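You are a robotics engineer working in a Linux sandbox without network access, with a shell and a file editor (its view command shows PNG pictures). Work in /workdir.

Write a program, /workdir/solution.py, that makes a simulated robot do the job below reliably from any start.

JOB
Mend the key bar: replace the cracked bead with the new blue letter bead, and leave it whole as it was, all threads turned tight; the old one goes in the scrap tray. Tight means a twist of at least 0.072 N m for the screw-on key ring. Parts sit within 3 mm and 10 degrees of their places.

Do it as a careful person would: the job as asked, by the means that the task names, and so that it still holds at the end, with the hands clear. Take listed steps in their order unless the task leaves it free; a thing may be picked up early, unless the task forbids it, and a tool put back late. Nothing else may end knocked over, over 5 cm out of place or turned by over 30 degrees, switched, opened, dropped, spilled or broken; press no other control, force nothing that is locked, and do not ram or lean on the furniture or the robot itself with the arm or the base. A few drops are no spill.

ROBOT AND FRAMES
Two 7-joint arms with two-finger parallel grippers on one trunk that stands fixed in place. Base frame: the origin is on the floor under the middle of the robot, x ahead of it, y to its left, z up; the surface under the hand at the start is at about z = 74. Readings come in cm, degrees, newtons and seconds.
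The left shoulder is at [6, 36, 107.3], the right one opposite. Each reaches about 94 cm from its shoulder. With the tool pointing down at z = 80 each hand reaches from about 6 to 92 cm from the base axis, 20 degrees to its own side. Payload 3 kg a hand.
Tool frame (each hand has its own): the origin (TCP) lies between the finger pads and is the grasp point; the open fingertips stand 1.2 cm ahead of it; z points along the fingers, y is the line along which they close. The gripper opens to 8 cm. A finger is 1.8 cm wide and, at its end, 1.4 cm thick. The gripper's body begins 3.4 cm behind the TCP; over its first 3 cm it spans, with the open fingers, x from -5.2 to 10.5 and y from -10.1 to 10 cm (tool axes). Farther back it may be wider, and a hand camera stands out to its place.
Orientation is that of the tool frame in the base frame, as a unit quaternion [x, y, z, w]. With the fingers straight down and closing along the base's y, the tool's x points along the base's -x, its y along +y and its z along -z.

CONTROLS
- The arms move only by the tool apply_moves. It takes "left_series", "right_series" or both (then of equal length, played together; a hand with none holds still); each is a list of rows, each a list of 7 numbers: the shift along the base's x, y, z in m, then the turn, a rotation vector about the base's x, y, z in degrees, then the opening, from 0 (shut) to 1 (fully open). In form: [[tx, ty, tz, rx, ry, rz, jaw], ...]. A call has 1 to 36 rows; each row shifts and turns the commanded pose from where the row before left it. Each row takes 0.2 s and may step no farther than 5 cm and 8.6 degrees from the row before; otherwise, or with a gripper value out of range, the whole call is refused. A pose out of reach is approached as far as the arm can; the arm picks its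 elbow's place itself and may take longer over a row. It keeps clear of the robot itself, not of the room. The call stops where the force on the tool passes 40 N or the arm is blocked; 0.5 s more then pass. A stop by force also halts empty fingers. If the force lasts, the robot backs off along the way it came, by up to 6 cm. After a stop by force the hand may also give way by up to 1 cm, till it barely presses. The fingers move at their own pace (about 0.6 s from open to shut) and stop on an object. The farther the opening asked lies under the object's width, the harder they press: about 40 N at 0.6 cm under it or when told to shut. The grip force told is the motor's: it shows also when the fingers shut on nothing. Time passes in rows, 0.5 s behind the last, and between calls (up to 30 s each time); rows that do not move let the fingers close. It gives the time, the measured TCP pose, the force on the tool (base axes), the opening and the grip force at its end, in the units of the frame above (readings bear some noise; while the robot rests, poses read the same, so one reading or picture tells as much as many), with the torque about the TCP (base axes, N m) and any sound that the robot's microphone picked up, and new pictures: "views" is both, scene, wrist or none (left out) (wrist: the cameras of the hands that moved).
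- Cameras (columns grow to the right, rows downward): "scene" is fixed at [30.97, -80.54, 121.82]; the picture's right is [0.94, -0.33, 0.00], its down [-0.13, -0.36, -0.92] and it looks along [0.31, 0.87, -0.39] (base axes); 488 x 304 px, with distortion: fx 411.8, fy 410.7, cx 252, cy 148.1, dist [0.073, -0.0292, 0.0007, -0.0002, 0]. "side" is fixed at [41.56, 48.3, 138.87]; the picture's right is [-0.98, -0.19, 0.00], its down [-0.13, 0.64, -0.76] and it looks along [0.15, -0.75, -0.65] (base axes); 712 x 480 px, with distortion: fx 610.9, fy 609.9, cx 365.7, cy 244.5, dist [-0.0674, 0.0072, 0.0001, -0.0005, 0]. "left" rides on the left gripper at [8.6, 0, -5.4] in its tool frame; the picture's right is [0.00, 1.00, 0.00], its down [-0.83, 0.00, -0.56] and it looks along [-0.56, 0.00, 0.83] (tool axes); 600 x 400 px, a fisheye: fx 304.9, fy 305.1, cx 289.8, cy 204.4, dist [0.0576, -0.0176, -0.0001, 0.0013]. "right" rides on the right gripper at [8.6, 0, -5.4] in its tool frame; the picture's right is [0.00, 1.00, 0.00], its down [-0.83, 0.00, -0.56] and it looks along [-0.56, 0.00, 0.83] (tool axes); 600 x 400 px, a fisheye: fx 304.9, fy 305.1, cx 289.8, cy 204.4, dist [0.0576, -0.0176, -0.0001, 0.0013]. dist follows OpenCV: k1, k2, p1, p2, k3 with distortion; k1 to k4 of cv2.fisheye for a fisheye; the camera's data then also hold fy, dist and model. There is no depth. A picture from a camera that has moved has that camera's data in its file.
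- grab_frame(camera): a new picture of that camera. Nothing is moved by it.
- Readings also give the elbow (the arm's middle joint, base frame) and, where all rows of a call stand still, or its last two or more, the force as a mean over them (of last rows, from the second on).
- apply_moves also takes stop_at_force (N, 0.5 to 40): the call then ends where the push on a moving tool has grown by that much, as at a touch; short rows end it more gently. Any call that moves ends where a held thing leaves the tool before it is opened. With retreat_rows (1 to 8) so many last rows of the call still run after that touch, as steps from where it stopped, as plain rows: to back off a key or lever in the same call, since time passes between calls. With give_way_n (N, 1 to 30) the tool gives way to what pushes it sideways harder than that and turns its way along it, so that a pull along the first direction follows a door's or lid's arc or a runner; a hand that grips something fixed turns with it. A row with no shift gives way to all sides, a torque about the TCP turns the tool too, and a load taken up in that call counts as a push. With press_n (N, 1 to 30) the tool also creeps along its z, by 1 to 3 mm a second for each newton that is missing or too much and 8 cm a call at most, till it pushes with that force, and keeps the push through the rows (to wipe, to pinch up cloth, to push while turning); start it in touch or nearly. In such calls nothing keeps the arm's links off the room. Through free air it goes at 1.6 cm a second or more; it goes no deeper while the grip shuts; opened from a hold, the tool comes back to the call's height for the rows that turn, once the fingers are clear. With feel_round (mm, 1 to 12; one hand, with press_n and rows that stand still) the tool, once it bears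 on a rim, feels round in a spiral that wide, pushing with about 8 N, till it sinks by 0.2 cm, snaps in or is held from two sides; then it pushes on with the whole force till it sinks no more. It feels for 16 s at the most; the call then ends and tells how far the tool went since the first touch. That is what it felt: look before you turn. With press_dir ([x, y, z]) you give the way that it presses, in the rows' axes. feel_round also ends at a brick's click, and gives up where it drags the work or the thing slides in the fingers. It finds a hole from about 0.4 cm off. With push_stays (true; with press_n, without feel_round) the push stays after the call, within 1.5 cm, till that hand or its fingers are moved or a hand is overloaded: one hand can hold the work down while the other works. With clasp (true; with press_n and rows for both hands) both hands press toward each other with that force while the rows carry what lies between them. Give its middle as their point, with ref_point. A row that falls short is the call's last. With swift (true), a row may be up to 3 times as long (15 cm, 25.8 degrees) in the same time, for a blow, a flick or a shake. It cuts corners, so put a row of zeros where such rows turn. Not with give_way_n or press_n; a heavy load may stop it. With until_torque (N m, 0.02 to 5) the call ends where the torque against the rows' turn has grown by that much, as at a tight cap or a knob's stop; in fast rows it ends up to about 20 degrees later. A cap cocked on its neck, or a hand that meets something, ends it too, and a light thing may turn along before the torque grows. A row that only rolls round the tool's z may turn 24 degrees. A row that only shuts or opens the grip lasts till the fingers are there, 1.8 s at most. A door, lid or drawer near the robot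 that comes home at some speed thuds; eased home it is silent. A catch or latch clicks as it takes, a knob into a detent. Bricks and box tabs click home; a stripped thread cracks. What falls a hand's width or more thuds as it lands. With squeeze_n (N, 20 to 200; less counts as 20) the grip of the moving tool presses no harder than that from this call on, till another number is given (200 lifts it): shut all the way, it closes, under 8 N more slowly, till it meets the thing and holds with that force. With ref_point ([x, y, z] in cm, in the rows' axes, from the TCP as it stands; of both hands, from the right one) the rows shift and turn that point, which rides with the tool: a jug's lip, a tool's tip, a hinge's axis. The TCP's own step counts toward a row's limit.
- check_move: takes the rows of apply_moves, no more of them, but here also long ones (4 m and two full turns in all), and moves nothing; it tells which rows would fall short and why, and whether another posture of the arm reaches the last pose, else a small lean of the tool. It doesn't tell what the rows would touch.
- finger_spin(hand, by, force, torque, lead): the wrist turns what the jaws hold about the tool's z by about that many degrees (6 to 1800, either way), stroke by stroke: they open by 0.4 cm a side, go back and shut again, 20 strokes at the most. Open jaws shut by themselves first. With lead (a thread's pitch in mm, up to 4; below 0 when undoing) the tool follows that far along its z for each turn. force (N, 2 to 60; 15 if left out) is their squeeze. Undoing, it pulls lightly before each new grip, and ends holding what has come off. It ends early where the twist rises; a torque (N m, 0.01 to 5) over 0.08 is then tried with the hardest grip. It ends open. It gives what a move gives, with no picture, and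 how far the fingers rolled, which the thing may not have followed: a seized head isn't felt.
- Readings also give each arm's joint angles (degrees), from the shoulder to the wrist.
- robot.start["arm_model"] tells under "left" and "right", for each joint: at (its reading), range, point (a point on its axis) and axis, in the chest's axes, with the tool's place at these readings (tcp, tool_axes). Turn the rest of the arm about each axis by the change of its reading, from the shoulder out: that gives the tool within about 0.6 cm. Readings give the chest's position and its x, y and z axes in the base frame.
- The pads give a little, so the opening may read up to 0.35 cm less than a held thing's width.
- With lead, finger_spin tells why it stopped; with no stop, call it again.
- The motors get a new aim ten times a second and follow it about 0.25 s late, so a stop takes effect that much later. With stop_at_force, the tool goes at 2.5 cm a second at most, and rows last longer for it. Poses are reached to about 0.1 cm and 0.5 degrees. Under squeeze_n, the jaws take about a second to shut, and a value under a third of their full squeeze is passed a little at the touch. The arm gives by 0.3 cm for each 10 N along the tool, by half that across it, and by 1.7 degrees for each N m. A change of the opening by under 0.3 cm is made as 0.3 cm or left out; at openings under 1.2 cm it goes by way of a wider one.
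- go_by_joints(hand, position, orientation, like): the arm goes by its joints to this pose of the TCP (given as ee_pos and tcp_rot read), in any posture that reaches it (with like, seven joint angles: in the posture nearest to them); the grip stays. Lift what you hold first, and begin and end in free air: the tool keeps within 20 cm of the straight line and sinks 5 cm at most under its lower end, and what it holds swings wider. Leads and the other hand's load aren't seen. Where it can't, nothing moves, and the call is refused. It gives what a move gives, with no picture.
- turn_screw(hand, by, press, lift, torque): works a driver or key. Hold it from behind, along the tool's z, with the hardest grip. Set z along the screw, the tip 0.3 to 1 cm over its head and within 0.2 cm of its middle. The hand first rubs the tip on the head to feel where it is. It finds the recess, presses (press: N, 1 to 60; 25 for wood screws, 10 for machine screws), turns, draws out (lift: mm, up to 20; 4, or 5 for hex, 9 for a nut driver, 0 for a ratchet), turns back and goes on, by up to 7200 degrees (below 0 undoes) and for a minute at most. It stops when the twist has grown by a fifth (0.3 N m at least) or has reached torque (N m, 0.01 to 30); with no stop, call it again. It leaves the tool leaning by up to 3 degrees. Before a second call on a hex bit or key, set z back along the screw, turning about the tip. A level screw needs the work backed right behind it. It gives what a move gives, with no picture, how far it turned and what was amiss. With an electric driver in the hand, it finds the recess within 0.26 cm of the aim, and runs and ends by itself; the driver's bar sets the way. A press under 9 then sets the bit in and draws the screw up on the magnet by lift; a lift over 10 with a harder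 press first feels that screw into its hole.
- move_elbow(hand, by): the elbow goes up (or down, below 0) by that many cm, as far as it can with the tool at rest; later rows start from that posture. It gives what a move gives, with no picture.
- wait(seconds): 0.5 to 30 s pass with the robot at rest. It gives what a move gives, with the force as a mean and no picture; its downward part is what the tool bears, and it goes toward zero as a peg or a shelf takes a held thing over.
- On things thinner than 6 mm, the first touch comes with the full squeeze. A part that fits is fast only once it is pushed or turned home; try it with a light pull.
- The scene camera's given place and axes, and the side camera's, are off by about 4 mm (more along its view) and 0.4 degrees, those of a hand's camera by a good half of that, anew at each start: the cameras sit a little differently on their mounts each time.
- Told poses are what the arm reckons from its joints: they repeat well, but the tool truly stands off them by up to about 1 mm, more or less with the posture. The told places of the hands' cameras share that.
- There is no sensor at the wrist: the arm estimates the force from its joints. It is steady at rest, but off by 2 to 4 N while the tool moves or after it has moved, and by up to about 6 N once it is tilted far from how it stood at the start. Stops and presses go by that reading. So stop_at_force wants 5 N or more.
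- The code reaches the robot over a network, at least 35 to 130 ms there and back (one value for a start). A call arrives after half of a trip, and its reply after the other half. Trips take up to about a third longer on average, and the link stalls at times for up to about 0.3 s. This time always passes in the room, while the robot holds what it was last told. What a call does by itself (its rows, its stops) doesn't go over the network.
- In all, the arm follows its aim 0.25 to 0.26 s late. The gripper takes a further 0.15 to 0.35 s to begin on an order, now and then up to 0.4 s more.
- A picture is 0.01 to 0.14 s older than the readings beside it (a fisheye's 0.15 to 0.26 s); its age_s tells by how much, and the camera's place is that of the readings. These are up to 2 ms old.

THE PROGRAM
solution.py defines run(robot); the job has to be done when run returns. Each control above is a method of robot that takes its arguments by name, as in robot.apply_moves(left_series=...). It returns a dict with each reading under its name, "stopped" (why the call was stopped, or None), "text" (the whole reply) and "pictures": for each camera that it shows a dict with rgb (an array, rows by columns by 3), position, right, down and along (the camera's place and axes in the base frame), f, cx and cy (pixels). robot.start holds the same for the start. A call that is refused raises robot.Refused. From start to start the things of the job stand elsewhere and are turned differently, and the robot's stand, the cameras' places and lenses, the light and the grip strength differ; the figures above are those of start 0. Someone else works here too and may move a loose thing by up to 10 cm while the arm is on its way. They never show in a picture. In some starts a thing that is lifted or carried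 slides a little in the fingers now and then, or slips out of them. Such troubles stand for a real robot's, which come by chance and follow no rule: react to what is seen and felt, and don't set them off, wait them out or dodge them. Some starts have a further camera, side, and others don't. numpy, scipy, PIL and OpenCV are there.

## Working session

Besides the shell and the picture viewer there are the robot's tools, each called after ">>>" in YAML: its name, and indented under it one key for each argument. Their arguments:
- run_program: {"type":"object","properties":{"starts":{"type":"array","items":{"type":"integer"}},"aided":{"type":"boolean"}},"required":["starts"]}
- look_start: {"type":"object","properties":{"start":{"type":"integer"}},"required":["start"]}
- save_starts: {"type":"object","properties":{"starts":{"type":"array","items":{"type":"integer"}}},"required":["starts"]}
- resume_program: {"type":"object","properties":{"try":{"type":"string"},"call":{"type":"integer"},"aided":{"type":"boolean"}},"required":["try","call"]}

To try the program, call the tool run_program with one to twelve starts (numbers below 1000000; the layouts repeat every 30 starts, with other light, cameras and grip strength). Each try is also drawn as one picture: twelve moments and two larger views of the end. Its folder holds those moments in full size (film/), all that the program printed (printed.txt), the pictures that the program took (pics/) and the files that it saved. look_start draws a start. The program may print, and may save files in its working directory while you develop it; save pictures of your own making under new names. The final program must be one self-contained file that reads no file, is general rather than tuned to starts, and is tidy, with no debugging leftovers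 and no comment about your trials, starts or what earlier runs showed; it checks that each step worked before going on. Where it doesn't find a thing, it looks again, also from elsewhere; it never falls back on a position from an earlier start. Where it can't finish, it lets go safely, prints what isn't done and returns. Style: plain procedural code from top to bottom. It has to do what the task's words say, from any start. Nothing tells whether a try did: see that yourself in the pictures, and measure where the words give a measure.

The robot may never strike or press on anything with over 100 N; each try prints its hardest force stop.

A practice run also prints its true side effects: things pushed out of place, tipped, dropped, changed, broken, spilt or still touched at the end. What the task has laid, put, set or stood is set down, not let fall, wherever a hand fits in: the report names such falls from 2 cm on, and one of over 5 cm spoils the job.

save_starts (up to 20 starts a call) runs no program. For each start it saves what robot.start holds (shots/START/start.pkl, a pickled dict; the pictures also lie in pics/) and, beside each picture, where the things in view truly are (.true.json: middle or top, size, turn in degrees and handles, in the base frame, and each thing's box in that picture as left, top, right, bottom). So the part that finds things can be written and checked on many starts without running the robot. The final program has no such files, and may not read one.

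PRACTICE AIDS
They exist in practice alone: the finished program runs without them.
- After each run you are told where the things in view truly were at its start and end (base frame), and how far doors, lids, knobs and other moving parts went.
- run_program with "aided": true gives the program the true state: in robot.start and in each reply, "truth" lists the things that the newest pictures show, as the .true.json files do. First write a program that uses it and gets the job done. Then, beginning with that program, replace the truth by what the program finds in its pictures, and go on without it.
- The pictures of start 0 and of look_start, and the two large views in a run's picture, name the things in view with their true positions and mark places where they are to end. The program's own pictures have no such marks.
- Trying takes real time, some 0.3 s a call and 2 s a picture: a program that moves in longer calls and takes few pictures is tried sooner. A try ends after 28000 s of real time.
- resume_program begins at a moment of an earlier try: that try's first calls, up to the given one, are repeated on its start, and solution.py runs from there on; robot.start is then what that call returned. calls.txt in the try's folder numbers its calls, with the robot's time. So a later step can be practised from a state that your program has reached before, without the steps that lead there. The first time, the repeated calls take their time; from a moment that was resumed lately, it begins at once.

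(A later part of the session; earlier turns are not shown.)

```bash
cd /workdir && cat dev/f_job.py; cat dev/wrap.py
```

```text
# ---------------------------------------------------------------- the bar

def find_things():
    """Finds the bar, the card behind it, the tray and the new bead, before anything is taken apart."""
    views = []
    for shift in (0, 14, -14):
        views += survey([(x, y + shift) for x, y in SURVEY])
        stars = sightings(views, 'star over red', SEAT['star'] + 0.4)
        rods = [ring for ring in sightings(views, 'ring', SEAT['ring'] + 1.3) if any(apart(ring, star) < 2.2 for star in stars)]
        if not rods:
            continue
        state.update(rod=rods[0], views=views)
        state['card'] = find_card(views)
        state['tray'] = find_tray(views, state['rod'] + (0, 3), 32)
        beads = [bead for bead in sightings(views, 'new', TABLE + 1.1) if before_card(bead) > -0.5 and apart(bead, rods[0]) < 48]
        note('things', rods, state['card'], beads, everything=1)  #DEV
        if beads and state['tray'] is not None:
            state['loose']['new'] = np.array([*beads[0], TABLE, 0])
            state['others'] = [place for kind in ('ring', 'star', 'red') for place in sightings(views, kind, TABLE + 1.3)
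                               if apart(place, beads[0]) > 2 and apart(place, rods[0]) > 6]
            return
    raise RuntimeError('the bar, the tray or the new bead is not to be seen')


def on_bar(kind):
    """The pose of this part if it is the top one on the bar, else None. Notes how it looked at first."""
    go(gap=OPEN[kind])
    pics = look_round(state['rod'], OVER_RING if kind == 'ring' else OVER_ROD, 90)
    guess = (*state['rod'], SEAT[kind], state['home'].get(kind, 90))
    misfit, pose = fit(pics, kind, guess, (0.9, 0.4, 0.2) if kind == 'ring' else (0.4, 0.15))
    if misfit > 4.5 or abs(pose[2] - SEAT[kind]) > 0.7:
        return None
    if kind == 'ring':
        state['rod'], state['star yaw'] = pose[:2], star_under(pics, pose)
        state['home'].setdefault('stack', state['star yaw'])
        note('star yaw', state['star yaw'])  #DEV
        centre_on(pics, pose[2] + 0.3, pose[2] + 0.9, 1.45)
    else:
        centre_on(pics, SEAT[kind] + 1.7, ROD_TOP - 0.1, 0.32)
    if kind not in state['home']:
        state['home'][kind] = pose[3]
        if kind in CUBES:
            state['letter']['red' if kind == 'red' else 'new'] = learn_letter(pics, pose)
    return pose


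def grip_on_bar(kind, yaw, z):
    """Comes down round the top part on the bar and shuts the jaws. Tells whether they hold it; if not they open."""
    xy = state['rod'] - square_hold(kind)[1] * heading(yaw + 90)
    go(xy=xy, yaw=yaw, gap=OPEN[kind])
    settle(xy)
    if lower(z):
        go(gap=0)
    note('gripped', kind, reading('finger_gap'), reading('grip_force'), tcp(), held=kind)  #DEV
    if not holds(kind):
        go(gap=OPEN[kind])
    return holds(kind)


def regrip_cap(z):
    """Shuts the jaws on the ring's cap, with the pads along the hoop; looks anew if need be. Tells whether they hold it."""
    go(gap=0)
    for _ in range(3):
        if holds('ring'):
            break
        ring = on_bar('ring')
        if ring is not None:
            grip_on_bar('ring', ring[3], z)
    return holds('ring')


def bar_follows():
    """Lifts the gripped ring a little, in two steps, and tells whether the beads rose with it. If so, sets the bar back."""
    across, heights, start = np.arange(-0.55, 0.56, 0.05), np.arange(SEAT['new'] - 2.5, SEAT['red'] + 0.2, 0.05), aim()[2]
    before = side_view(look(), across, heights, 0.7)[0]
    for lift in (0.6, 1.2):
        go(z=start + lift, step=0.2)
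        if not holds('ring'):
            return False
        pic = look()
        risen = min(np.arange(-0.1, lift + 0.3, 0.05), key=lambda up: np.abs(side_view(pic, across, heights + up, 0.7)[0] - before).mean())
        note('lift test', round(risen, 2), lift, reading('finger_gap'), held='ring')  #DEV
        if risen > 0.33:
            lower(start, step=0.2)
            return True
    return False


def unscrew_ring():
    """Undoes the gripped ring by half turns till it lifts off the bar or is lost."""
    for _ in range(20):
        state['undone'] = min(state['undone'] + (180 - aim()[3]) / 360 * PITCH, THREAD_START - SEAT['ring'])
        go(yaw=180)
        if state['undone'] > 0.7 * (THREAD_START - SEAT['ring']) and not bar_follows():
            note('off after', _ * 180)  #DEV
            return
        go(gap=OPEN['ring'])
        go(z=SEAT['ring'] + GRIP_HEIGHT['ring'] + state['undone'])
        go(yaw=0)
        if not regrip_cap(aim()[2]):
            return
    raise RuntimeError('the key ring does not come off')


def take_off(kind):
    """Takes the top part off the bar and puts it down: the cracked bead in the tray, any other on the table."""
    for _ in range(6):
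        pose = on_bar(kind)
        if pose is None and kind in state['loose']:
            locate(kind)
            return
        if pose is None or not grip_on_bar(kind, pose[3], SEAT[kind] + GRIP_HEIGHT[kind] + state['undone'] * (kind == 'ring')):
            continue
        state['loose'][kind] = np.array([*state['rod'], TABLE, 0])
        if kind == 'ring':
            unscrew_ring()
        if holds(kind):
            state['held'] = kind
            go(z=OVER_ROD, step=0.7)
            if lay_in_tray() if kind == 'cracked' else park(kind):
                return
    raise RuntimeError(f'the {NAME[kind]} could not be taken off the bar')


def aims_at_rod(kind, yaw):
    """Brings the held part over the rod, again and again a little aside; yields the part's offset in the jaws."""
    travel(state['rod'], LOW, yaw)
    aside, z = square_hold(kind)[1] + jaw_middle(), ROD_TOP + GRIP_HEIGHT[kind] + 1.0
    for along, across in SEARCH:
        if not carries(kind) or not holds(kind):
            return
        target = state['rod'] + along * heading(yaw) + (across - aside) * heading(yaw + 90)
        go(z=max(aim()[2], z))
        go(xy=target, z=z, yaw=yaw)
        settle(target)
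        note('aim', kind, along, across, tcp(), held=kind)  #DEV
        yield aside


def straighten(kind):
    """Tells whether the bead sits on the bar, and turns it back if it is twisted."""
    for attempt in range(3):
        pose = on_bar(kind)
        if pose is None:
            return False
        if abs(pose[3] - state['home'][kind]) < 4.5 and pose[2] < SEAT[kind] + 0.35:
            break
        if attempt < 2 and grip_on_bar(kind, pose[3], pose[2] + GRIP_HEIGHT[kind]):
            go(z=aim()[2] + 0.2)
            go(yaw=state['home'][kind])
            lower(SEAT[kind] + GRIP_HEIGHT[kind], step=0.15)
    return True


def thread_bead(kind):
    """Puts a bead on the rod, down on the one below and turned as it was."""
    entry, seat = ROD_TOP + GRIP_HEIGHT[kind], SEAT[kind] + GRIP_HEIGHT[kind]
    for _ in range(6):
        fetch(kind)
        for _ in aims_at_rod(kind, state['home'][kind]):
            lower(entry - 0.6, step=0.15)
            note('entry', round(tcp()[2] - entry, 2), reading('wrist_force'), held=kind)  #DEV
            if tcp()[2] < entry - 0.45 and carries(kind):
                if lower(seat + 0.7):
                    lower(seat, step=0.15)
                note('seat', round(tcp()[2] - seat, 2), reading('wrist_force'), held=kind)  #DEV
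                state['held'], state['loose'][kind] = None, np.array([*state['rod'], TABLE, 0])
                break
        if carries(kind):
            park(kind)
        elif apart(state['loose'][kind], state['rod']) < 5 and straighten(kind):
            del state['loose'][kind]
            return
    raise RuntimeError(f'the {NAME[kind]} could not be threaded')


def start_thread():
    """Sets the held ring on the rod and turns it with a light push. Tells whether the thread has caught."""
    first = nearest(state['home']['ring'] + TIGHTENING_TURN, 180, 110)
    last = max(first - 180, bearing(state['rod']) - 95)
    for aside in aims_at_rod('ring', first):
        lower(THREAD_START + GRIP_HEIGHT['ring'] - 0.3, step=0.1)
        note('entry', round(tcp()[2] - ROD_TOP - GRIP_HEIGHT['ring'], 2), reading('wrist_force'), held='ring')  #DEV
        go(z=tcp()[2] - 0.15)
        go(xy=aim()[:2] + aside * (heading(first + 90) - heading(last + 90)), z=aim()[2] - PITCH / 2, yaw=last)
        note('turned', round(tcp()[2] - ROD_TOP - GRIP_HEIGHT['ring'], 2), reading('wrist_force'), held='ring')  #DEV
        go(z=tcp()[2])
        if not holds('ring') or bar_follows() or not holds('ring'):
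            state['held'] = None
            return True
    return False


def tighten_ring():
    """Screws the ring down by half turns till the twist has twice in a row reached its measure. Tells whether it did."""
    hand, firm, z = state['hand'], 0, SEAT['ring'] + GRIP_HEIGHT['ring'] + 0.1
    for _ in range(30):
        if aim()[3] < 25:
            go(gap=OPEN['ring'])
            go(xy=state['rod'], z=z, lean=0)
            go(yaw=aim()[3] + 180)
        if not regrip_cap(z):
            return False
        reply = state['robot'].finger_spin(hand=hand, by=max(min(aim()[3], 180), 6), force=30, torque=TIGHT, lead=10 * PITCH)
        state['readings'].update(reply)
        take_aim_from_readings()
        state['gap'][hand] = reading('finger_gap')
        note('spin', aim(), reply['stopped'], reply['text'].split('\n')[-3:], held='ring')  #DEV
        firm = firm + 1 if 'twist' in (reply['stopped'] or '') else 0
        if firm == 2:
            ring = on_bar('ring')
            return ring is not None and ring[2] < SEAT['ring'] + 0.3
    return False


def screw_ring_on():
    for _ in range(5):
        fetch('ring')
        if start_thread() and tighten_ring():
            del state['loose']['ring']
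            return
        if not park('ring'):
            take_off('ring')
    raise RuntimeError('the key ring does not turn tight')


def pinch(kind, z, yaw, wanted, lift):
    """Grips the beads at height z from the side and turns them from this yaw to the wanted one.

    The grip also squares the cubes. Tells whether they lay flat on the pads."""
    def beside(yaw, up=0.0, back=0.0):
        return pose_for(np.array([*(state['rod'] - back * heading(yaw)), z + up]), yaw, -60, square_hold(kind) - 0.35 * UP)

    for first, last in ((yaw, wanted), (yaw - PERIOD[kind], wanted - PERIOD[kind])):
        if all(within_reach(pose) and arm_agrees(pose) for pose in (beside(first), beside(last), beside(first, 0, 4))):
            go(xy=beside(first, 0, 4)[:2], yaw=first, lean=-60, gap=4.5)
            if lower(beside(first)[2], step=1.0) and not follow([beside(first)], 1.0):
                go(gap=0)
                follow([beside(first, lift), beside(last, lift), beside(last)], 0.2)
            square = holds(kind)
            note('pinch', kind, first, last, reading('finger_gap'))  #DEV
            go(gap=4.5)
            go(xy=beside(aim()[3], 0, 4)[:2], step=1.0)
            rise()
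            return square
    return False


def square_up():
    """The beads spin freely, and the ring may have jolted them: turns them back in line. Tells whether they are.

    A bead that is turned drags the others along unless it is lifted."""
    wanted, cubes = state['home']['stack'] - SOCKET_PLAY / 2, state['home']['red'] - 1.5 * SOCKET_PLAY
    for _ in range(4):
        square, cubes = pinch('red', SEAT['red'], cubes, wanted, 0), wanted
        if on_bar('ring') is None:
            return False
        star = nearest(state['star yaw'], PERIOD['star'], wanted)
        if abs(star - wanted) < 4.5:
            return square
        pinch('star', SEAT['star'] + 0.4, star, wanted, 0.25)
    return False


# ---------------------------------------------------------------- the job

def begin(robot):
    start = robot.start
    state.update(robot=robot, readings=dict(start), aim={}, turn={}, gap={}, lens={}, shoulder={}, roll_range={},
                 loose={}, home={}, letter={}, held=None, undone=0.0)
    for hand in ('right', 'left'):
        arm = start['arm_model'][hand]
        state['hand'], state['gap'][hand] = hand, 8.0
        state['shoulder'][hand] = np.add(arm['point'][1], start['chest position'])
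        state['roll_range'][hand] = arm['range'][6]
        take_aim_from_readings()


def mend(todo):
    """Does the steps in order and strikes each off the list when it is done."""
    rest()
    state['hand'] = 'right'
    find_things()
    for kind in ('ring', 'star', 'red', 'cracked'):
        take_off(kind)
    todo.pop(0)
    see_to_scrap()
    todo.pop(0)
    beads = ('new', 'red', 'star')
    state['home'].update(dict.fromkeys(beads, np.median([state['home'][kind] for kind in ('cracked', 'red', 'star')])))
    centre_on(look_round(state['rod'], OVER_ROD, 90), SEAT['new'] + 2.0, ROD_TOP - 0.1, 0.32)
    for kind in beads:
        thread_bead(kind)
        todo.pop(0)
    screw_ring_on()
    todo.pop(0)
    if square_up():
        todo.pop(0)


def let_go():
    """Puts down whatever is held and takes the hand away."""
    if state['held']:
        park(state['held'])
    go(gap=max(state['gap'][state['hand']], OPEN['ring']))
    rest()


def run(robot):
    todo = ['take the cracked bead off', 'lay it in the scrap tray', 'thread the new bead', 'put the red bead back',
            'put the star bead back', 'screw the key ring on tight', 'turn the beads in line']
    begin(robot)
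    try:
        mend(todo)
    except (RuntimeError, robot.Refused) as trouble:
        print(f'Stopped: {trouble}.')
    try:
        let_go()
    except (RuntimeError, robot.Refused) as trouble:
        print(f'The hand is not clear: {trouble}.')
    print('Not done: ' + '; '.join(todo) + '.' if todo else 'The key bar is mended.')


# ---- dev logging
np.set_printoptions(precision=2, suppress=True, linewidth=250)
LOG = open('log.txt', 'w'); DEV = {'n': 0, 'truth': [], 'clock': 0, 'pic': 0}
TN = {'ring': 'screw-on key ring', 'toppled': 'screw-on key ring', 'star': 'star bead', 'red': 'letter bead', 'new': 'letter bead', 'cracked': 'cracked bead'}
def _tr(name, near):
    c = [t for t in DEV['truth'] if t['name'] == name and 'centre' in t]
    return min(c, key=lambda t: np.linalg.norm(np.array(t['centre']) - near)) if c else None
def note(*a, part=None, pose=None, held=None, rod=None, everything=None):
    o = ' '.join(str(x) for x in a).replace('array', '').replace('np.float64', '')
    if part:
        t = _tr(TN[part], pose[:3] + (0, 0, .7))
        if t: o += f"  ERR {pose - (*t['centre'][:2], t['foot_top_z'][0], nearest(t['yaw'] + 180 * (part == 'star'), PERIOD[part], pose[3]))} tilt{t['tilt']}"
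    if rod:
        t = _tr('bead bar', np.zeros(3))
        if t: o += f"  ERR {state['rod'] - t['centre'][:2]} yaw{t['yaw']} tilt{t['tilt']}"
    if held and DEV.get('aided'):
        state['robot'].grab_frame(camera=state['hand'])
        t = _tr(TN[held], tcp() - (0, 0, .7)); b = _tr('bead bar', np.zeros(3))
        if t: o += f"  HELD {np.array([*t['centre'][:2], t['foot_top_z'][0]]) - tcp()} yaw{t['yaw']} tilt{t['tilt']}"
        st = _tr('star bead', tcp())
        if st and held == 'ring' and apart(st['centre'], tcp()) < 3: o += f" STAR{st['yaw']} RED{_tr('letter bead', tcp())['yaw']}"
        if b and apart(b['centre'], tcp()) < 3: o += f" BAR z{b['foot_top_z'][0]} yaw{b['yaw']} tilt{b['tilt']}"
    print(f"{DEV['clock']:.0f} #{DEV['n']} {o}", file=LOG, flush=True)
class Wrap:
    def __init__(s, r): s.r = r; s.start = r.start; s.Refused = r.Refused; DEV['aided'] = 'truth' in r.start
    def __getattr__(s, name):
        def f(**k):
            try: r = getattr(s.r, name)(**k)
            except s.r.Refused as e:
                note('REFUSED', name, e, str(k)[:300]); raise
            DEV['n'] += 1; DEV['clock'] = r.get('clock', DEV['clock'])
            if name == 'grab_frame': DEV['truth'] = r.get('truth', [])
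            h = [l for l in r['text'].split('\n') if 'heard' in l]
            if name == 'apply_moves' and (r['stopped'] or h): note('STOP', (r['stopped'] or '')[:70], h or '', r[state['hand'] + '_ee_pos'], r[state['hand'] + '_wrist_force'])
            return r
        return f
def restore(robot, rod, loose, home=None, hand='right'):
    import pickle
    old = pickle.load(open('/workdir/shots/0/start.pkl', 'rb')) if 'arm_model' not in robot.start else robot.start
    robot.start = {**{k: old[k] for k in ('arm_model',)}, **robot.start}
    begin(robot); state['hand'] = hand; state['undone'] = .35; state['others'] = []
    state['letter'] = pickle.load(open('/workdir/dev/letters.pkl', 'rb'))
    state['rod'] = np.array(rod, float); state['card'] = state['rod'] + (60, 0), heading(0)
    for h in ('left', 'right'): state['gap'][h] = state['readings'][h + '_finger_gap']
    if state['gap'][hand] < 3: go(gap=3.7)
    go(z=max(OVER_RING, aim()[2])); go(gap=8)
    state['views'] = survey(); state['card'] = find_card(state['views']); state['tray'] = find_tray(state['views'], state['rod'] + (0, 3), 32)
    state['loose'] = {k: np.array([*v, TABLE, 0.]) for k, v in loose.items()}
    state['home'] = home or dict(ring=90, star=94, red=93, cracked=93, new=93)
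def yaws(tag):
    r = state['robot'].grab_frame(camera=state['hand'])
    T = sorted([t for t in r['truth'] if 'centre' in t and apart(t['centre'], state['rod']) < 1.5], key=lambda t: t['foot_top_z'][0])
    note(tag, [(t['name'][:2], int(t['yaw'])) for t in T], 'barz', T[0]['foot_top_z'][0] if T else None, reading('finger_gap'), reading('wrist_force'))
def let_fall(kind, xy, z, yaw, lean):
    travel(xy, max(z, LOW), yaw, lean); lower(z); go(gap=5); state['held'] = None
    state['loose'][kind] = np.array([*tcp()[:2], TABLE, 0]); rise(); go(lean=0); note('=== FELL', kind, held=kind)
def shot(tag):
    from PIL import Image
    Image.fromarray(state['robot'].grab_frame(camera='scene')['pictures']['scene']['rgb']).save(f'{tag}.png')
_run = run
def run(robot):
    try: (DEVRUN if 'DEVRUN' in globals() else _run)(Wrap(robot))
    except Exception:
        import traceback; note(traceback.format_exc()); print(traceback.format_exc()[-600:])
    if DEV['aided']:
        for c in ('right', 'scene'):
            r = robot.grab_frame(camera=c)
            note(c, [(t['name'][:6], t['yaw'], t['tilt'], t['foot_top_z'][0]) for t in r['truth'] if 'centre' in t and 'rod' in state and apart(t['centre'], state['rod']) < 1.5])
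    note('END')
```

```bash
cd /workdir && ls -d */ | head -50; ls tries 2>/dev/null | tail; cat dev/x_top.py
```

```text
__pycache__/
dev/
old/
pics/
runs/
shots/
start0/
v/
def DEVRUN(robot):
    restore(robot, (68.5,-6.5), dict(ring=(66.6,2.2)))
    on_bar('star')
    for xy, yaw in (((60,5),0), ((60,5),90), ((62,4),170), ((58,-12),-50), (None,0)):
        fetch('ring'); note('=== HAVE', held='ring')
        if xy: let_fall('ring', xy, 80, yaw, 50)
    park('ring')
```

```bash
cd /workdir && ls runs | tail -5; ls runs/021_start16; tail -40 runs/021_start16/log.txt | cut -c1-330; tail -30 runs/021_start16/calls.txt | cut -c1-300
```

```text
017_start11
018_start11
019_start11
020_start11
021_start16
calls.txt
film
film.png
log.txt
pics
printed.txt
solution.py
434 #220 gripped ring 1.41 25.7 -0.02  HELD [-0.11  0.02 -1.6 ] yaw-128.0 tilt0
434 #221 === HAVE  HELD [-0.11  0.02 -1.6 ] yaw-128.0 tilt0
446 #227 === FELL ring  HELD [  2.47  -2.36 -18.65] yaw-102.0 tilt99
448 #230 REFUSED apply_moves row 1 steps farther than a row can; nothing moved {'right_series': [[0.0, 0.0, 0.0, 0.0, 0.0, 22.499999999999996, 0.625], [0.0, 0.0, 0.0, -1.7769584180656753e-31, 7.996312881295538e-31, 22.5, 0.625], [0.0, 0.0, 0.0, 0.0, -7.107833672262701e-31, 22.49999999999999, 0.625], [0.0, 0.0, 0.0, -3.5539168361
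448 #230 Traceback (most recent call last):
  File "solution.py", line 1337, in run
    try: (DEVRUN if 'DEVRUN' in globals() else _run)(Wrap(robot))
         ~~~~~~~~~~~~~~~~~~~~~~~~~~~~~~~~~~~~~~~~~~~^^^^^^^^^^^^^
  File "solution.py", line 1349, in DEVRUN
    fetch('ring'); note('=== HAVE', held='ring')
    ~~~~~^^^^^^^^
  File "solution.py", line 885, in fetch
    pics, shape, top = locate(kind)
                       ~~~~~~^^^^^^
  File "solution.py", line 788, in locate
    pics = look_round(over(place), OVER_RING, viewing_yaw(place, change))
  File "solution.py", line 596, in look_round
    go(yaw=yaw)
    ~~^^^^^^^^^
  File "solution.py", line 243, in go
    if all(follow([goal], step) for _ in range(3)):
       ~~~^^^^^^^^^^^^^^^^^^^^^^^^^^^^^^^^^^^^^^^^
  File "solution.py", line 243, in <genexpr>
    if all(follow([goal], step) for _ in range(3)):
           ~~~~~~^^^^^^^^^^^^^^
  File "solution.py", line 223, in follow
    reply = state['robot'].apply_moves(**{hand + '_series': rows[first:first + 36]}, **options)
  File "solution.py", line 1303, in f
    try: r = getattr(s.r, name)(**k)
             ~~~~~~~~~~~~~~~~~~^^^^^
           ~~~~~~~~~~~~^^
Refused: row 1 steps farther than a row can; nothing moved

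448 #230 right [('bead b', -86.0, 0, 75.2), ('flower', -87.0, 0, 77.2), ('letter', -87.0, 0, 78.1), ('letter', -87.0, 0, 79.5), ('letter', -87.0, 0, 80.9), ('letter', -87.0, 0, 83.7), ('star b', -86.0, 0, 85.1), ('cracke', -87.0, 0, 82.3)]
448 #230 scene [('bead b', -86.0, 0, 75.2), ('flower', -87.0, 0, 77.2), ('letter', -87.0, 0, 78.1), ('letter', -87.0, 0, 79.5), ('letter', -87.0, 0, 80.9), ('letter', -87.0, 0, 83.7), ('star b', -86.0, 0, 85.1), ('cracke', -87.0, 0, 82.3)]
448 #230 END
320 414.7 s apply_moves
321 416.7 s apply_moves
322 417.9 s apply_moves
323 418.3 s grab_frame
324 419.7 s apply_moves
325 420.1 s grab_frame
326 421.1 s apply_moves
327 422.1 s apply_moves
328 425.7 s apply_moves
329 426.5 s apply_moves
330 427.3 s apply_moves
331 428.0 s apply_moves
332 428.8 s apply_moves
333 429.6 s apply_moves
334 430.4 s apply_moves
335 432.4 s apply_moves
336 433.6 s apply_moves
337 433.7 s grab_frame
338 433.8 s grab_frame
339 437.6 s apply_moves
340 441.7 s apply_moves
341 443.0 s apply_moves
342 444.7 s apply_moves
343 445.9 s apply_moves
344 445.9 s grab_frame
345 446.8 s apply_moves
346 447.5 s apply_moves
347 447.9 s grab_frame
348 448.1 s grab_frame
349 448.2 s grab_frame
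```

```bash
cd /workdir && sed -n 1,200p runs/021_start16/log.txt | grep -v ' fit ' | cut -c1-220 | tail -60; cat runs/021_start16/printed.txt | tail -5; cat dig.py
```

```text
276 #103 choice 100 0.0 [61.    3.5  75.31  0.    0.  ] 3.97 0.0
286 #107 setting ring -0.05 [-1.6, 1.2, 2.5]  HELD [ 0.71  0.05 -2.06] yaw87.0 tilt99
299 #121 choice 4 2.4 [ 61.37   3.43  75.59   0.42 -28.  ] 4.2 [0.55 0.   0.88] 58 0.0
309 #129 gripped ring 2.47 26.3 -0.04  HELD [ 0.43  0.14 -2.35] yaw90.0 tilt98
309 #130 choice 74 2.0 [59.5   1.5  76.67 90.42 58.  ] 3.97 0.0
316 #132 STOP stopped in row 7 (right hand): the held thing left the tool; the comma  [59.44, 1.52, 77.64] [1.3, 4.1, 0.7]
316 #133 setting ring 0.97 [1.3, 4.1, 0.7]  HELD [ 0.46 -1.42 -4.44] yaw-81.0 tilt100
316 #134 LOST ring [59.44  1.52 77.64]  HELD [ 0.36 -1.42 -4.04] yaw-77.0 tilt91
330 #148 nochoice 2 6 inf
330 #149 choice 554 0.4 [60.65  0.21 75.31 11.96  0.  ] 4.2 [0.   0.   0.75] 0.0
347 #161 gripped ring 0.32 25.8 -0.05  HELD [-0.43 -0.03 -1.96] yaw11.0 tilt77
347 #162 choice 100 0.0 [ 61.     3.5   75.31 180.     0.  ] 1.82 0.0
358 #166 setting ring -0.03 [-1.5, -0.2, 4.1]  HELD [ 0.37  0.1  -1.98] yaw-180.0 tilt77
374 #181 choice 4 2.4 [ 60.71   1.42  75.59  -8.45 -28.  ] 4.2 [0.55 0.   0.88] 58 0.0
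385 #187 gripped ring 0.37 26.1 -0.01  HELD [ 1.19 -0.16 -2.18] yaw-9.0 tilt76
385 #188 choice 78 2.0 [ 61.     3.5   76.67 231.55  58.  ] 1.87 0.0
401 #192 STOP stopped in row 6 (right hand): the force on the tool changed by as muc  [61.03, 3.52, 77.49] [-2.4, 0.9, -0.1]
402 #193 STOP stopped in row 6 (right hand): the force on the tool changed by as muc  [61.02, 3.51, 77.49] [-2.5, 1.1, 0.1]
402 #194 setting ring 0.82 [-2.5, 1.1, 0.1]  HELD [-0.02  0.29 -3.59] yaw-128.0 tilt10
413 #202 choice 2 0.2 [61.42  3.99 75.62 54.59  0.  ] 3.7 [0.   0.   0.75] 0.0
434 #220 gripped ring 1.41 25.7 -0.02  HELD [-0.11  0.02 -1.6 ] yaw-128.0 tilt0
434 #221 === HAVE  HELD [-0.11  0.02 -1.6 ] yaw-128.0 tilt0
446 #227 === FELL ring  HELD [  2.47  -2.36 -18.65] yaw-102.0 tilt99
448 #230 REFUSED apply_moves row 1 steps farther than a row can; nothing moved {'right_series': [[0.0, 0.0, 0.0, 0.0, 0.0, 22.499999999999996, 0.625], [0.0, 0.0, 0.0, -1.7769584180656753e-31, 7.996312881295538e-31, 22.5,
448 #230 Traceback (most recent call last):
  File "solution.py", line 1337, in run
    try: (DEVRUN if 'DEVRUN' in globals() else _run)(Wrap(robot))
         ~~~~~~~~~~~~~~~~~~~~~~~~~~~~~~~~~~~~~~~~~~~^^^^^^^^^^^^^
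  File "solution.py", line 1349, in DEVRUN
    fetch('ring'); note('=== HAVE', held='ring')
    ~~~~~^^^^^^^^
  File "solution.py", line 885, in fetch
    pics, shape, top = locate(kind)
                       ~~~~~~^^^^^^
  File "solution.py", line 788, in locate
    pics = look_round(over(place), OVER_RING, viewing_yaw(place, change))
  File "solution.py", line 596, in look_round
    go(yaw=yaw)
    ~~^^^^^^^^^
  File "solution.py", line 243, in go
    if all(follow([goal], step) for _ in range(3)):
       ~~~^^^^^^^^^^^^^^^^^^^^^^^^^^^^^^^^^^^^^^^^
  File "solution.py", line 243, in <genexpr>
    if all(follow([goal], step) for _ in range(3)):
           ~~~~~~^^^^^^^^^^^^^^
  File "solution.py", line 223, in follow
    reply = state['robot'].apply_moves(**{hand + '_series': rows[first:first + 36]}, **options)
  File "solution.py", line 1303, in f
    try: r = getattr(s.r, name)(**k)
             ~~~~~~~~~~~~~~~~~~^^^^^
           ~~~~~~~~~~~~^^
Refused: row 1 steps farther than a row can; nothing moved

448 #230 right [('bead b', -86.0, 0, 75.2), ('flower', -87.0, 0, 77.2), ('letter', -87.0, 0, 78.1), ('letter', -87.0, 0, 79.5), ('letter', -87.0, 0, 80.9), ('letter', -87.0, 0, 83.7), ('star b', -86.0, 0, 85.1), ('cracke
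448 #230 scene [('bead b', -86.0, 0, 75.2), ('flower', -87.0, 0, 77.2), ('letter', -87.0, 0, 78.1), ('letter', -87.0, 0, 79.5), ('letter', -87.0, 0, 80.9), ('letter', -87.0, 0, 83.7), ('star b', -86.0, 0, 85.1), ('cracke
448 #230 END
           ~~~~~~~~~~~~^^
Refused: row 1 steps farther than a row can; nothing moved

import sys,re,glob,numpy as np
# digest of logs: python3 dig.py RUN [starts]
def nums(s): return np.array([float(x) for x in re.findall(r'-?\d+\.?\d*(?:e-?\d+)?',s)])
ds=[f'runs/{sys.argv[1]}_start{s}' for s in sys.argv[2:]] or sorted(glob.glob(f'runs/{sys.argv[1]}_start*'),key=lambda d:int(d.split('start')[1]))
for d in ds:
    L=open(d+'/log.txt').read().split('\n'); out=[]; spins=0; ent=''
    for l in L:
        m=re.match(r'(\d+) #(\d+) (.*)',l)
        if not m: out.append(l[:150]) if l.strip() else 0; continue
        t,n,b=m.groups(); w=b.split()[0]; tag=f'[{t}s#{n}] '
        if w=='STOP':
            if 'changed by' not in b or 'heard' in b: out.append(tag+re.sub(r'stopped in row \d+ |\(\w+ hand\): ','',b)[:130])
        elif w in('LOST','REFUSED','Traceback'): out.append(tag+b[:150])
        elif w=='fit':
            mis=float(b.split(']')[1].split()[0])
            e=nums(b.split('ERR')[1].split('tilt')[0]) if 'ERR' in b else np.zeros(4)
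            if mis>2.4 or abs(e[:2]).max()>.3 or abs(e[3])>7: out.append(tag+b[:130])
        elif w=='rod' and 'ERR' in b and abs(nums(b.split('ERR')[1])[:2]).max()>.19: out.append(tag+b[:100])
        elif w=='aim' and ' 0 0 ' not in b: out.append(tag+b[:110])
        elif w=='aim' and 'HELD' in b:
            h=nums(b.split('HELD')[1]); z=-1.62 if 'ring' in b else -1.45
            if abs(h[2]-z)>.17 or h[4]>2: out.append(tag+'SLID '+b[:12]+b.split('HELD')[1][:40])
        elif w=='choice':
            c=nums(b)
            if c[1]>1.5 or abs(c[6])>0: out.append(tag+b[:100])
        elif w=='gripped' and not(1.25<float(b.split()[2])<1.5 or 2.15<float(b.split()[2])<2.35): out.append(tag+b[:120])
        elif w=='setting' and abs(float(b.split()[2]))>.25: out.append(tag+b[:110])
        elif w=='seat' and abs(float(b.split()[1]))>.25: out.append(tag+b[:110])
        elif w=='off': ent+=f' off{float(b.split()[2]):.0f}'
        elif w=='spin':
            spins+=1
            if 'None' not in b[:60]: ent+=f' spin{spins}@{nums(b)[3]:.0f}'
        elif w=='right': ent+=' END '+' '.join(f"{a[:2]}{float(y):.0f}"+(f't{tl}' if tl not in('0','1') else '') for a,y,tl in re.findall(r"\('([\w\- ]+)', (-?[\d.]+), (\d+)",b))
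        elif w=='END': ent+=f' {t}s'
    print(d[5:],ent); [print('    ',o) for o in out[:int(__import__('os').environ.get('N',14))]]
```

```bash
cd /workdir && cat > /tmp/p.py <<'EOF'
import numpy as np
from scipy.spatial.transform import Rotation as R
def run(robot):
    s=robot.start
    print(s['right_ee_pos'], s['right_tcp_rot'], s['right_joint angles'])
    print(s['text'][-700:])
    r=robot.apply_moves(right_series=[[0,0,0,0,0,0,0]])
    print(r['right_ee_pos'], r['right_tcp_rot'])
    r=robot.apply_moves(right_series=[[0,0,0.02,0,0,0,0]]*5+[[0.04,0,0,0,0,0,0]]*14)
    print(r['stopped'], r['text'][-900:])
    r=robot.apply_moves(right_series=[[-0.04,0,0,0,0,0,0]]*2)
    print(r['stopped'], r['right_ee_pos'], r['right_tcp_rot'])
EOF
cp solution.py /tmp/sol_keep.py; cp /tmp/p.py solution.py
```

```text
(no output)
```

>>> resume_program:
  try: "021_start16"
  call: 340
  aided: true

```text
start 16: the program ran to its end; ended at 430 s after 3 calls; force stops 0; side effects: none; picture: runs/022_start16/film.png
truly, at the start (base frame, cm): bead bar middle [68.5, -6.5, 81.0], turned -90.0 degrees; flower bead middle [68.5, -6.5, 77.6], turned -90.0 degrees; letter bead middle [68.5, -6.5, 78.8], turned -90.0 degrees; letter bead middle [68.5, -6.5, 80.2], turned -90.0 degrees; letter bead middle [68.5, -6.5, 81.6], turned -90.0 degrees; letter bead middle [73.7, -4.0, 74.7], turned 67.0 degrees; letter bead middle [68.5, -6.5, 84.4], turned -90.0 degrees; star bead middle [68.6, -6.5, 85.5], turned -90.0 degrees; screw-on key ring middle [68.5, -6.6, 88.0], turned -90.0 degrees; cracked bead middle [68.5, -6.5, 83.0], turned -90.0 degrees; scrap tray top [66.5, 13.5, 74.4], turned -90.0 degrees; spare bead middle [65.5, -28.8, 75.6], turned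 -86.0 degrees; scrap tray middle [66.5, 13.5, 75.1], turned -90.0 degrees; spare bead middle [65.5, -19.6, 75.6], turned -89.0 degrees; felt bead board middle [65.5, -26.5, 74.5], turned -90.0 degrees; capsule cup middle [55.5, -44.0, 75.3], turned -90.0 degrees
truly, at the end (base frame, cm): bead bar middle [68.5, -6.5, 81.0], turned -89.0 degrees; flower bead middle [68.5, -6.5, 77.6], turned -89.0 degrees; letter bead middle [68.5, -6.5, 78.8], turned -89.0 degrees; letter bead middle [68.5, -6.5, 80.2], turned -89.0 degrees; letter bead middle [68.5, -6.5, 81.6], turned -89.0 degrees; letter bead middle [73.7, -4.0, 74.7], turned 67.0 degrees; letter bead middle [68.5, -6.5, 84.4], turned -89.0 degrees; star bead middle [68.7, -6.5, 85.5], turned -78.0 degrees; screw-on key ring middle [60.9, 3.1, 74.6], turned 97.0 degrees; cracked bead middle [68.5, -6.5, 83.0], turned -89.0 degrees; scrap tray top [66.5, 13.6, 74.4], turned -90.0 degrees; scrap tray middle [66.5, 13.6, 75.1], turned -90.0 degrees; leaflet middle [96.6, -3.4, 87.3], turned -75.0 degrees; spare bead middle [65.5, -19.6, 75.6], turned -89.0 degrees; felt bead board middle [65.5, -26.5, 74.5], turned -90.0 degrees; spare bead middle [65.5, -28.8, 75.6], turned -86.0 degrees
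[60.46, 3.44, 87.84] [0.488, 0.856, 0.133, -0.105] [88.8, 69.7, -76.4, 99.8, 90.7, 79.6, 48.9]
[0.001, 1.0, 0.0, 0.0]
left_wrist_force: [-0.2, -1.0, 0.3]
left_wrist_torque: [0.21, -0.01, -0.03]
left_finger_gap: 8.01
left_grip_force: 0.0
left_joint angles: [1.8, -35.2, -1.7, 147.9, -1.0, 67.3, 0.8]
left_elbow: [-5.5, 36.59, 137.88]
right_ee_pos: [60.46, 3.44, 87.84]
right_tcp_rot: [0.488, 0.856, 0.133, -0.105]
right_wrist_force: [0.1, 1.8, 1.4]
right_wrist_torque: [-0.5, 0.25, 0.26]
right_finger_gap: 0.0
right_grip_force: 20.8
right_joint angles: [88.8, 69.7, -76.4, 99.8, 90.7, 79.6, 48.9]
right_elbow: [14.7, -5.88, 116.41]
right joints allow a turn about the tool's z of: [70.0, -260.0]
chest position: [-0.0, -0.01, 107.3]
chest axes: [[1.0, 0.0, 0.0], [0.0, 1.0, 0.0], [0.0, 0.0, 1.0]]
[60.46, 3.43, 87.87] [0.488, 0.856, 0.133, -0.105]
None lock: 427.9
left_ee_pos: [41.94, 36.07, 109.96]
left_tcp_rot: [0.001, 1.0, 0.0, 0.0]
left_wrist_force: [0.5, 0.7, 0.2]
left_wrist_torque: [0.07, 0.06, 0.06]
left_finger_gap: 8.01
left_grip_force: 0.1
left_joint angles: [1.8, -35.2, -1.7, 147.9, -1.0, 67.3, 0.8]
left_elbow: [-5.5, 36.59, 137.88]
right_ee_pos: [77.96, 3.45, 97.88]
right_tcp_rot: [0.488, 0.857, 0.133, -0.104]
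right_wrist_force: [-0.3, 1.9, -0.4]
right_wrist_torque: [-0.36, 0.16, 0.13]
right_finger_gap: 0.0
right_grip_force: 20.6
right_joint angles: [37.9, 78.0, -72.3, 24.2, 88.4, 91.6, 75.1]
right_elbow: [35.61, -22.88, 111.41]
right hand out of reach, approached as far as the arm can: row 10 (row 10: the arm is stretched; short by 2.5 cm and 0.0 degrees)
right joints allow a turn about the tool's z of: [40.0, -280.0]
chest position: [-0.0, -0.01, 107.3]
chest axes: [[1.0, -0.0001, 0.0], [0.0001, 1.0, 0.0], [0.0, 0.0, 1.0]]
None [70.04, 3.37, 97.87] [0.488, 0.856, 0.133, -0.105]
```

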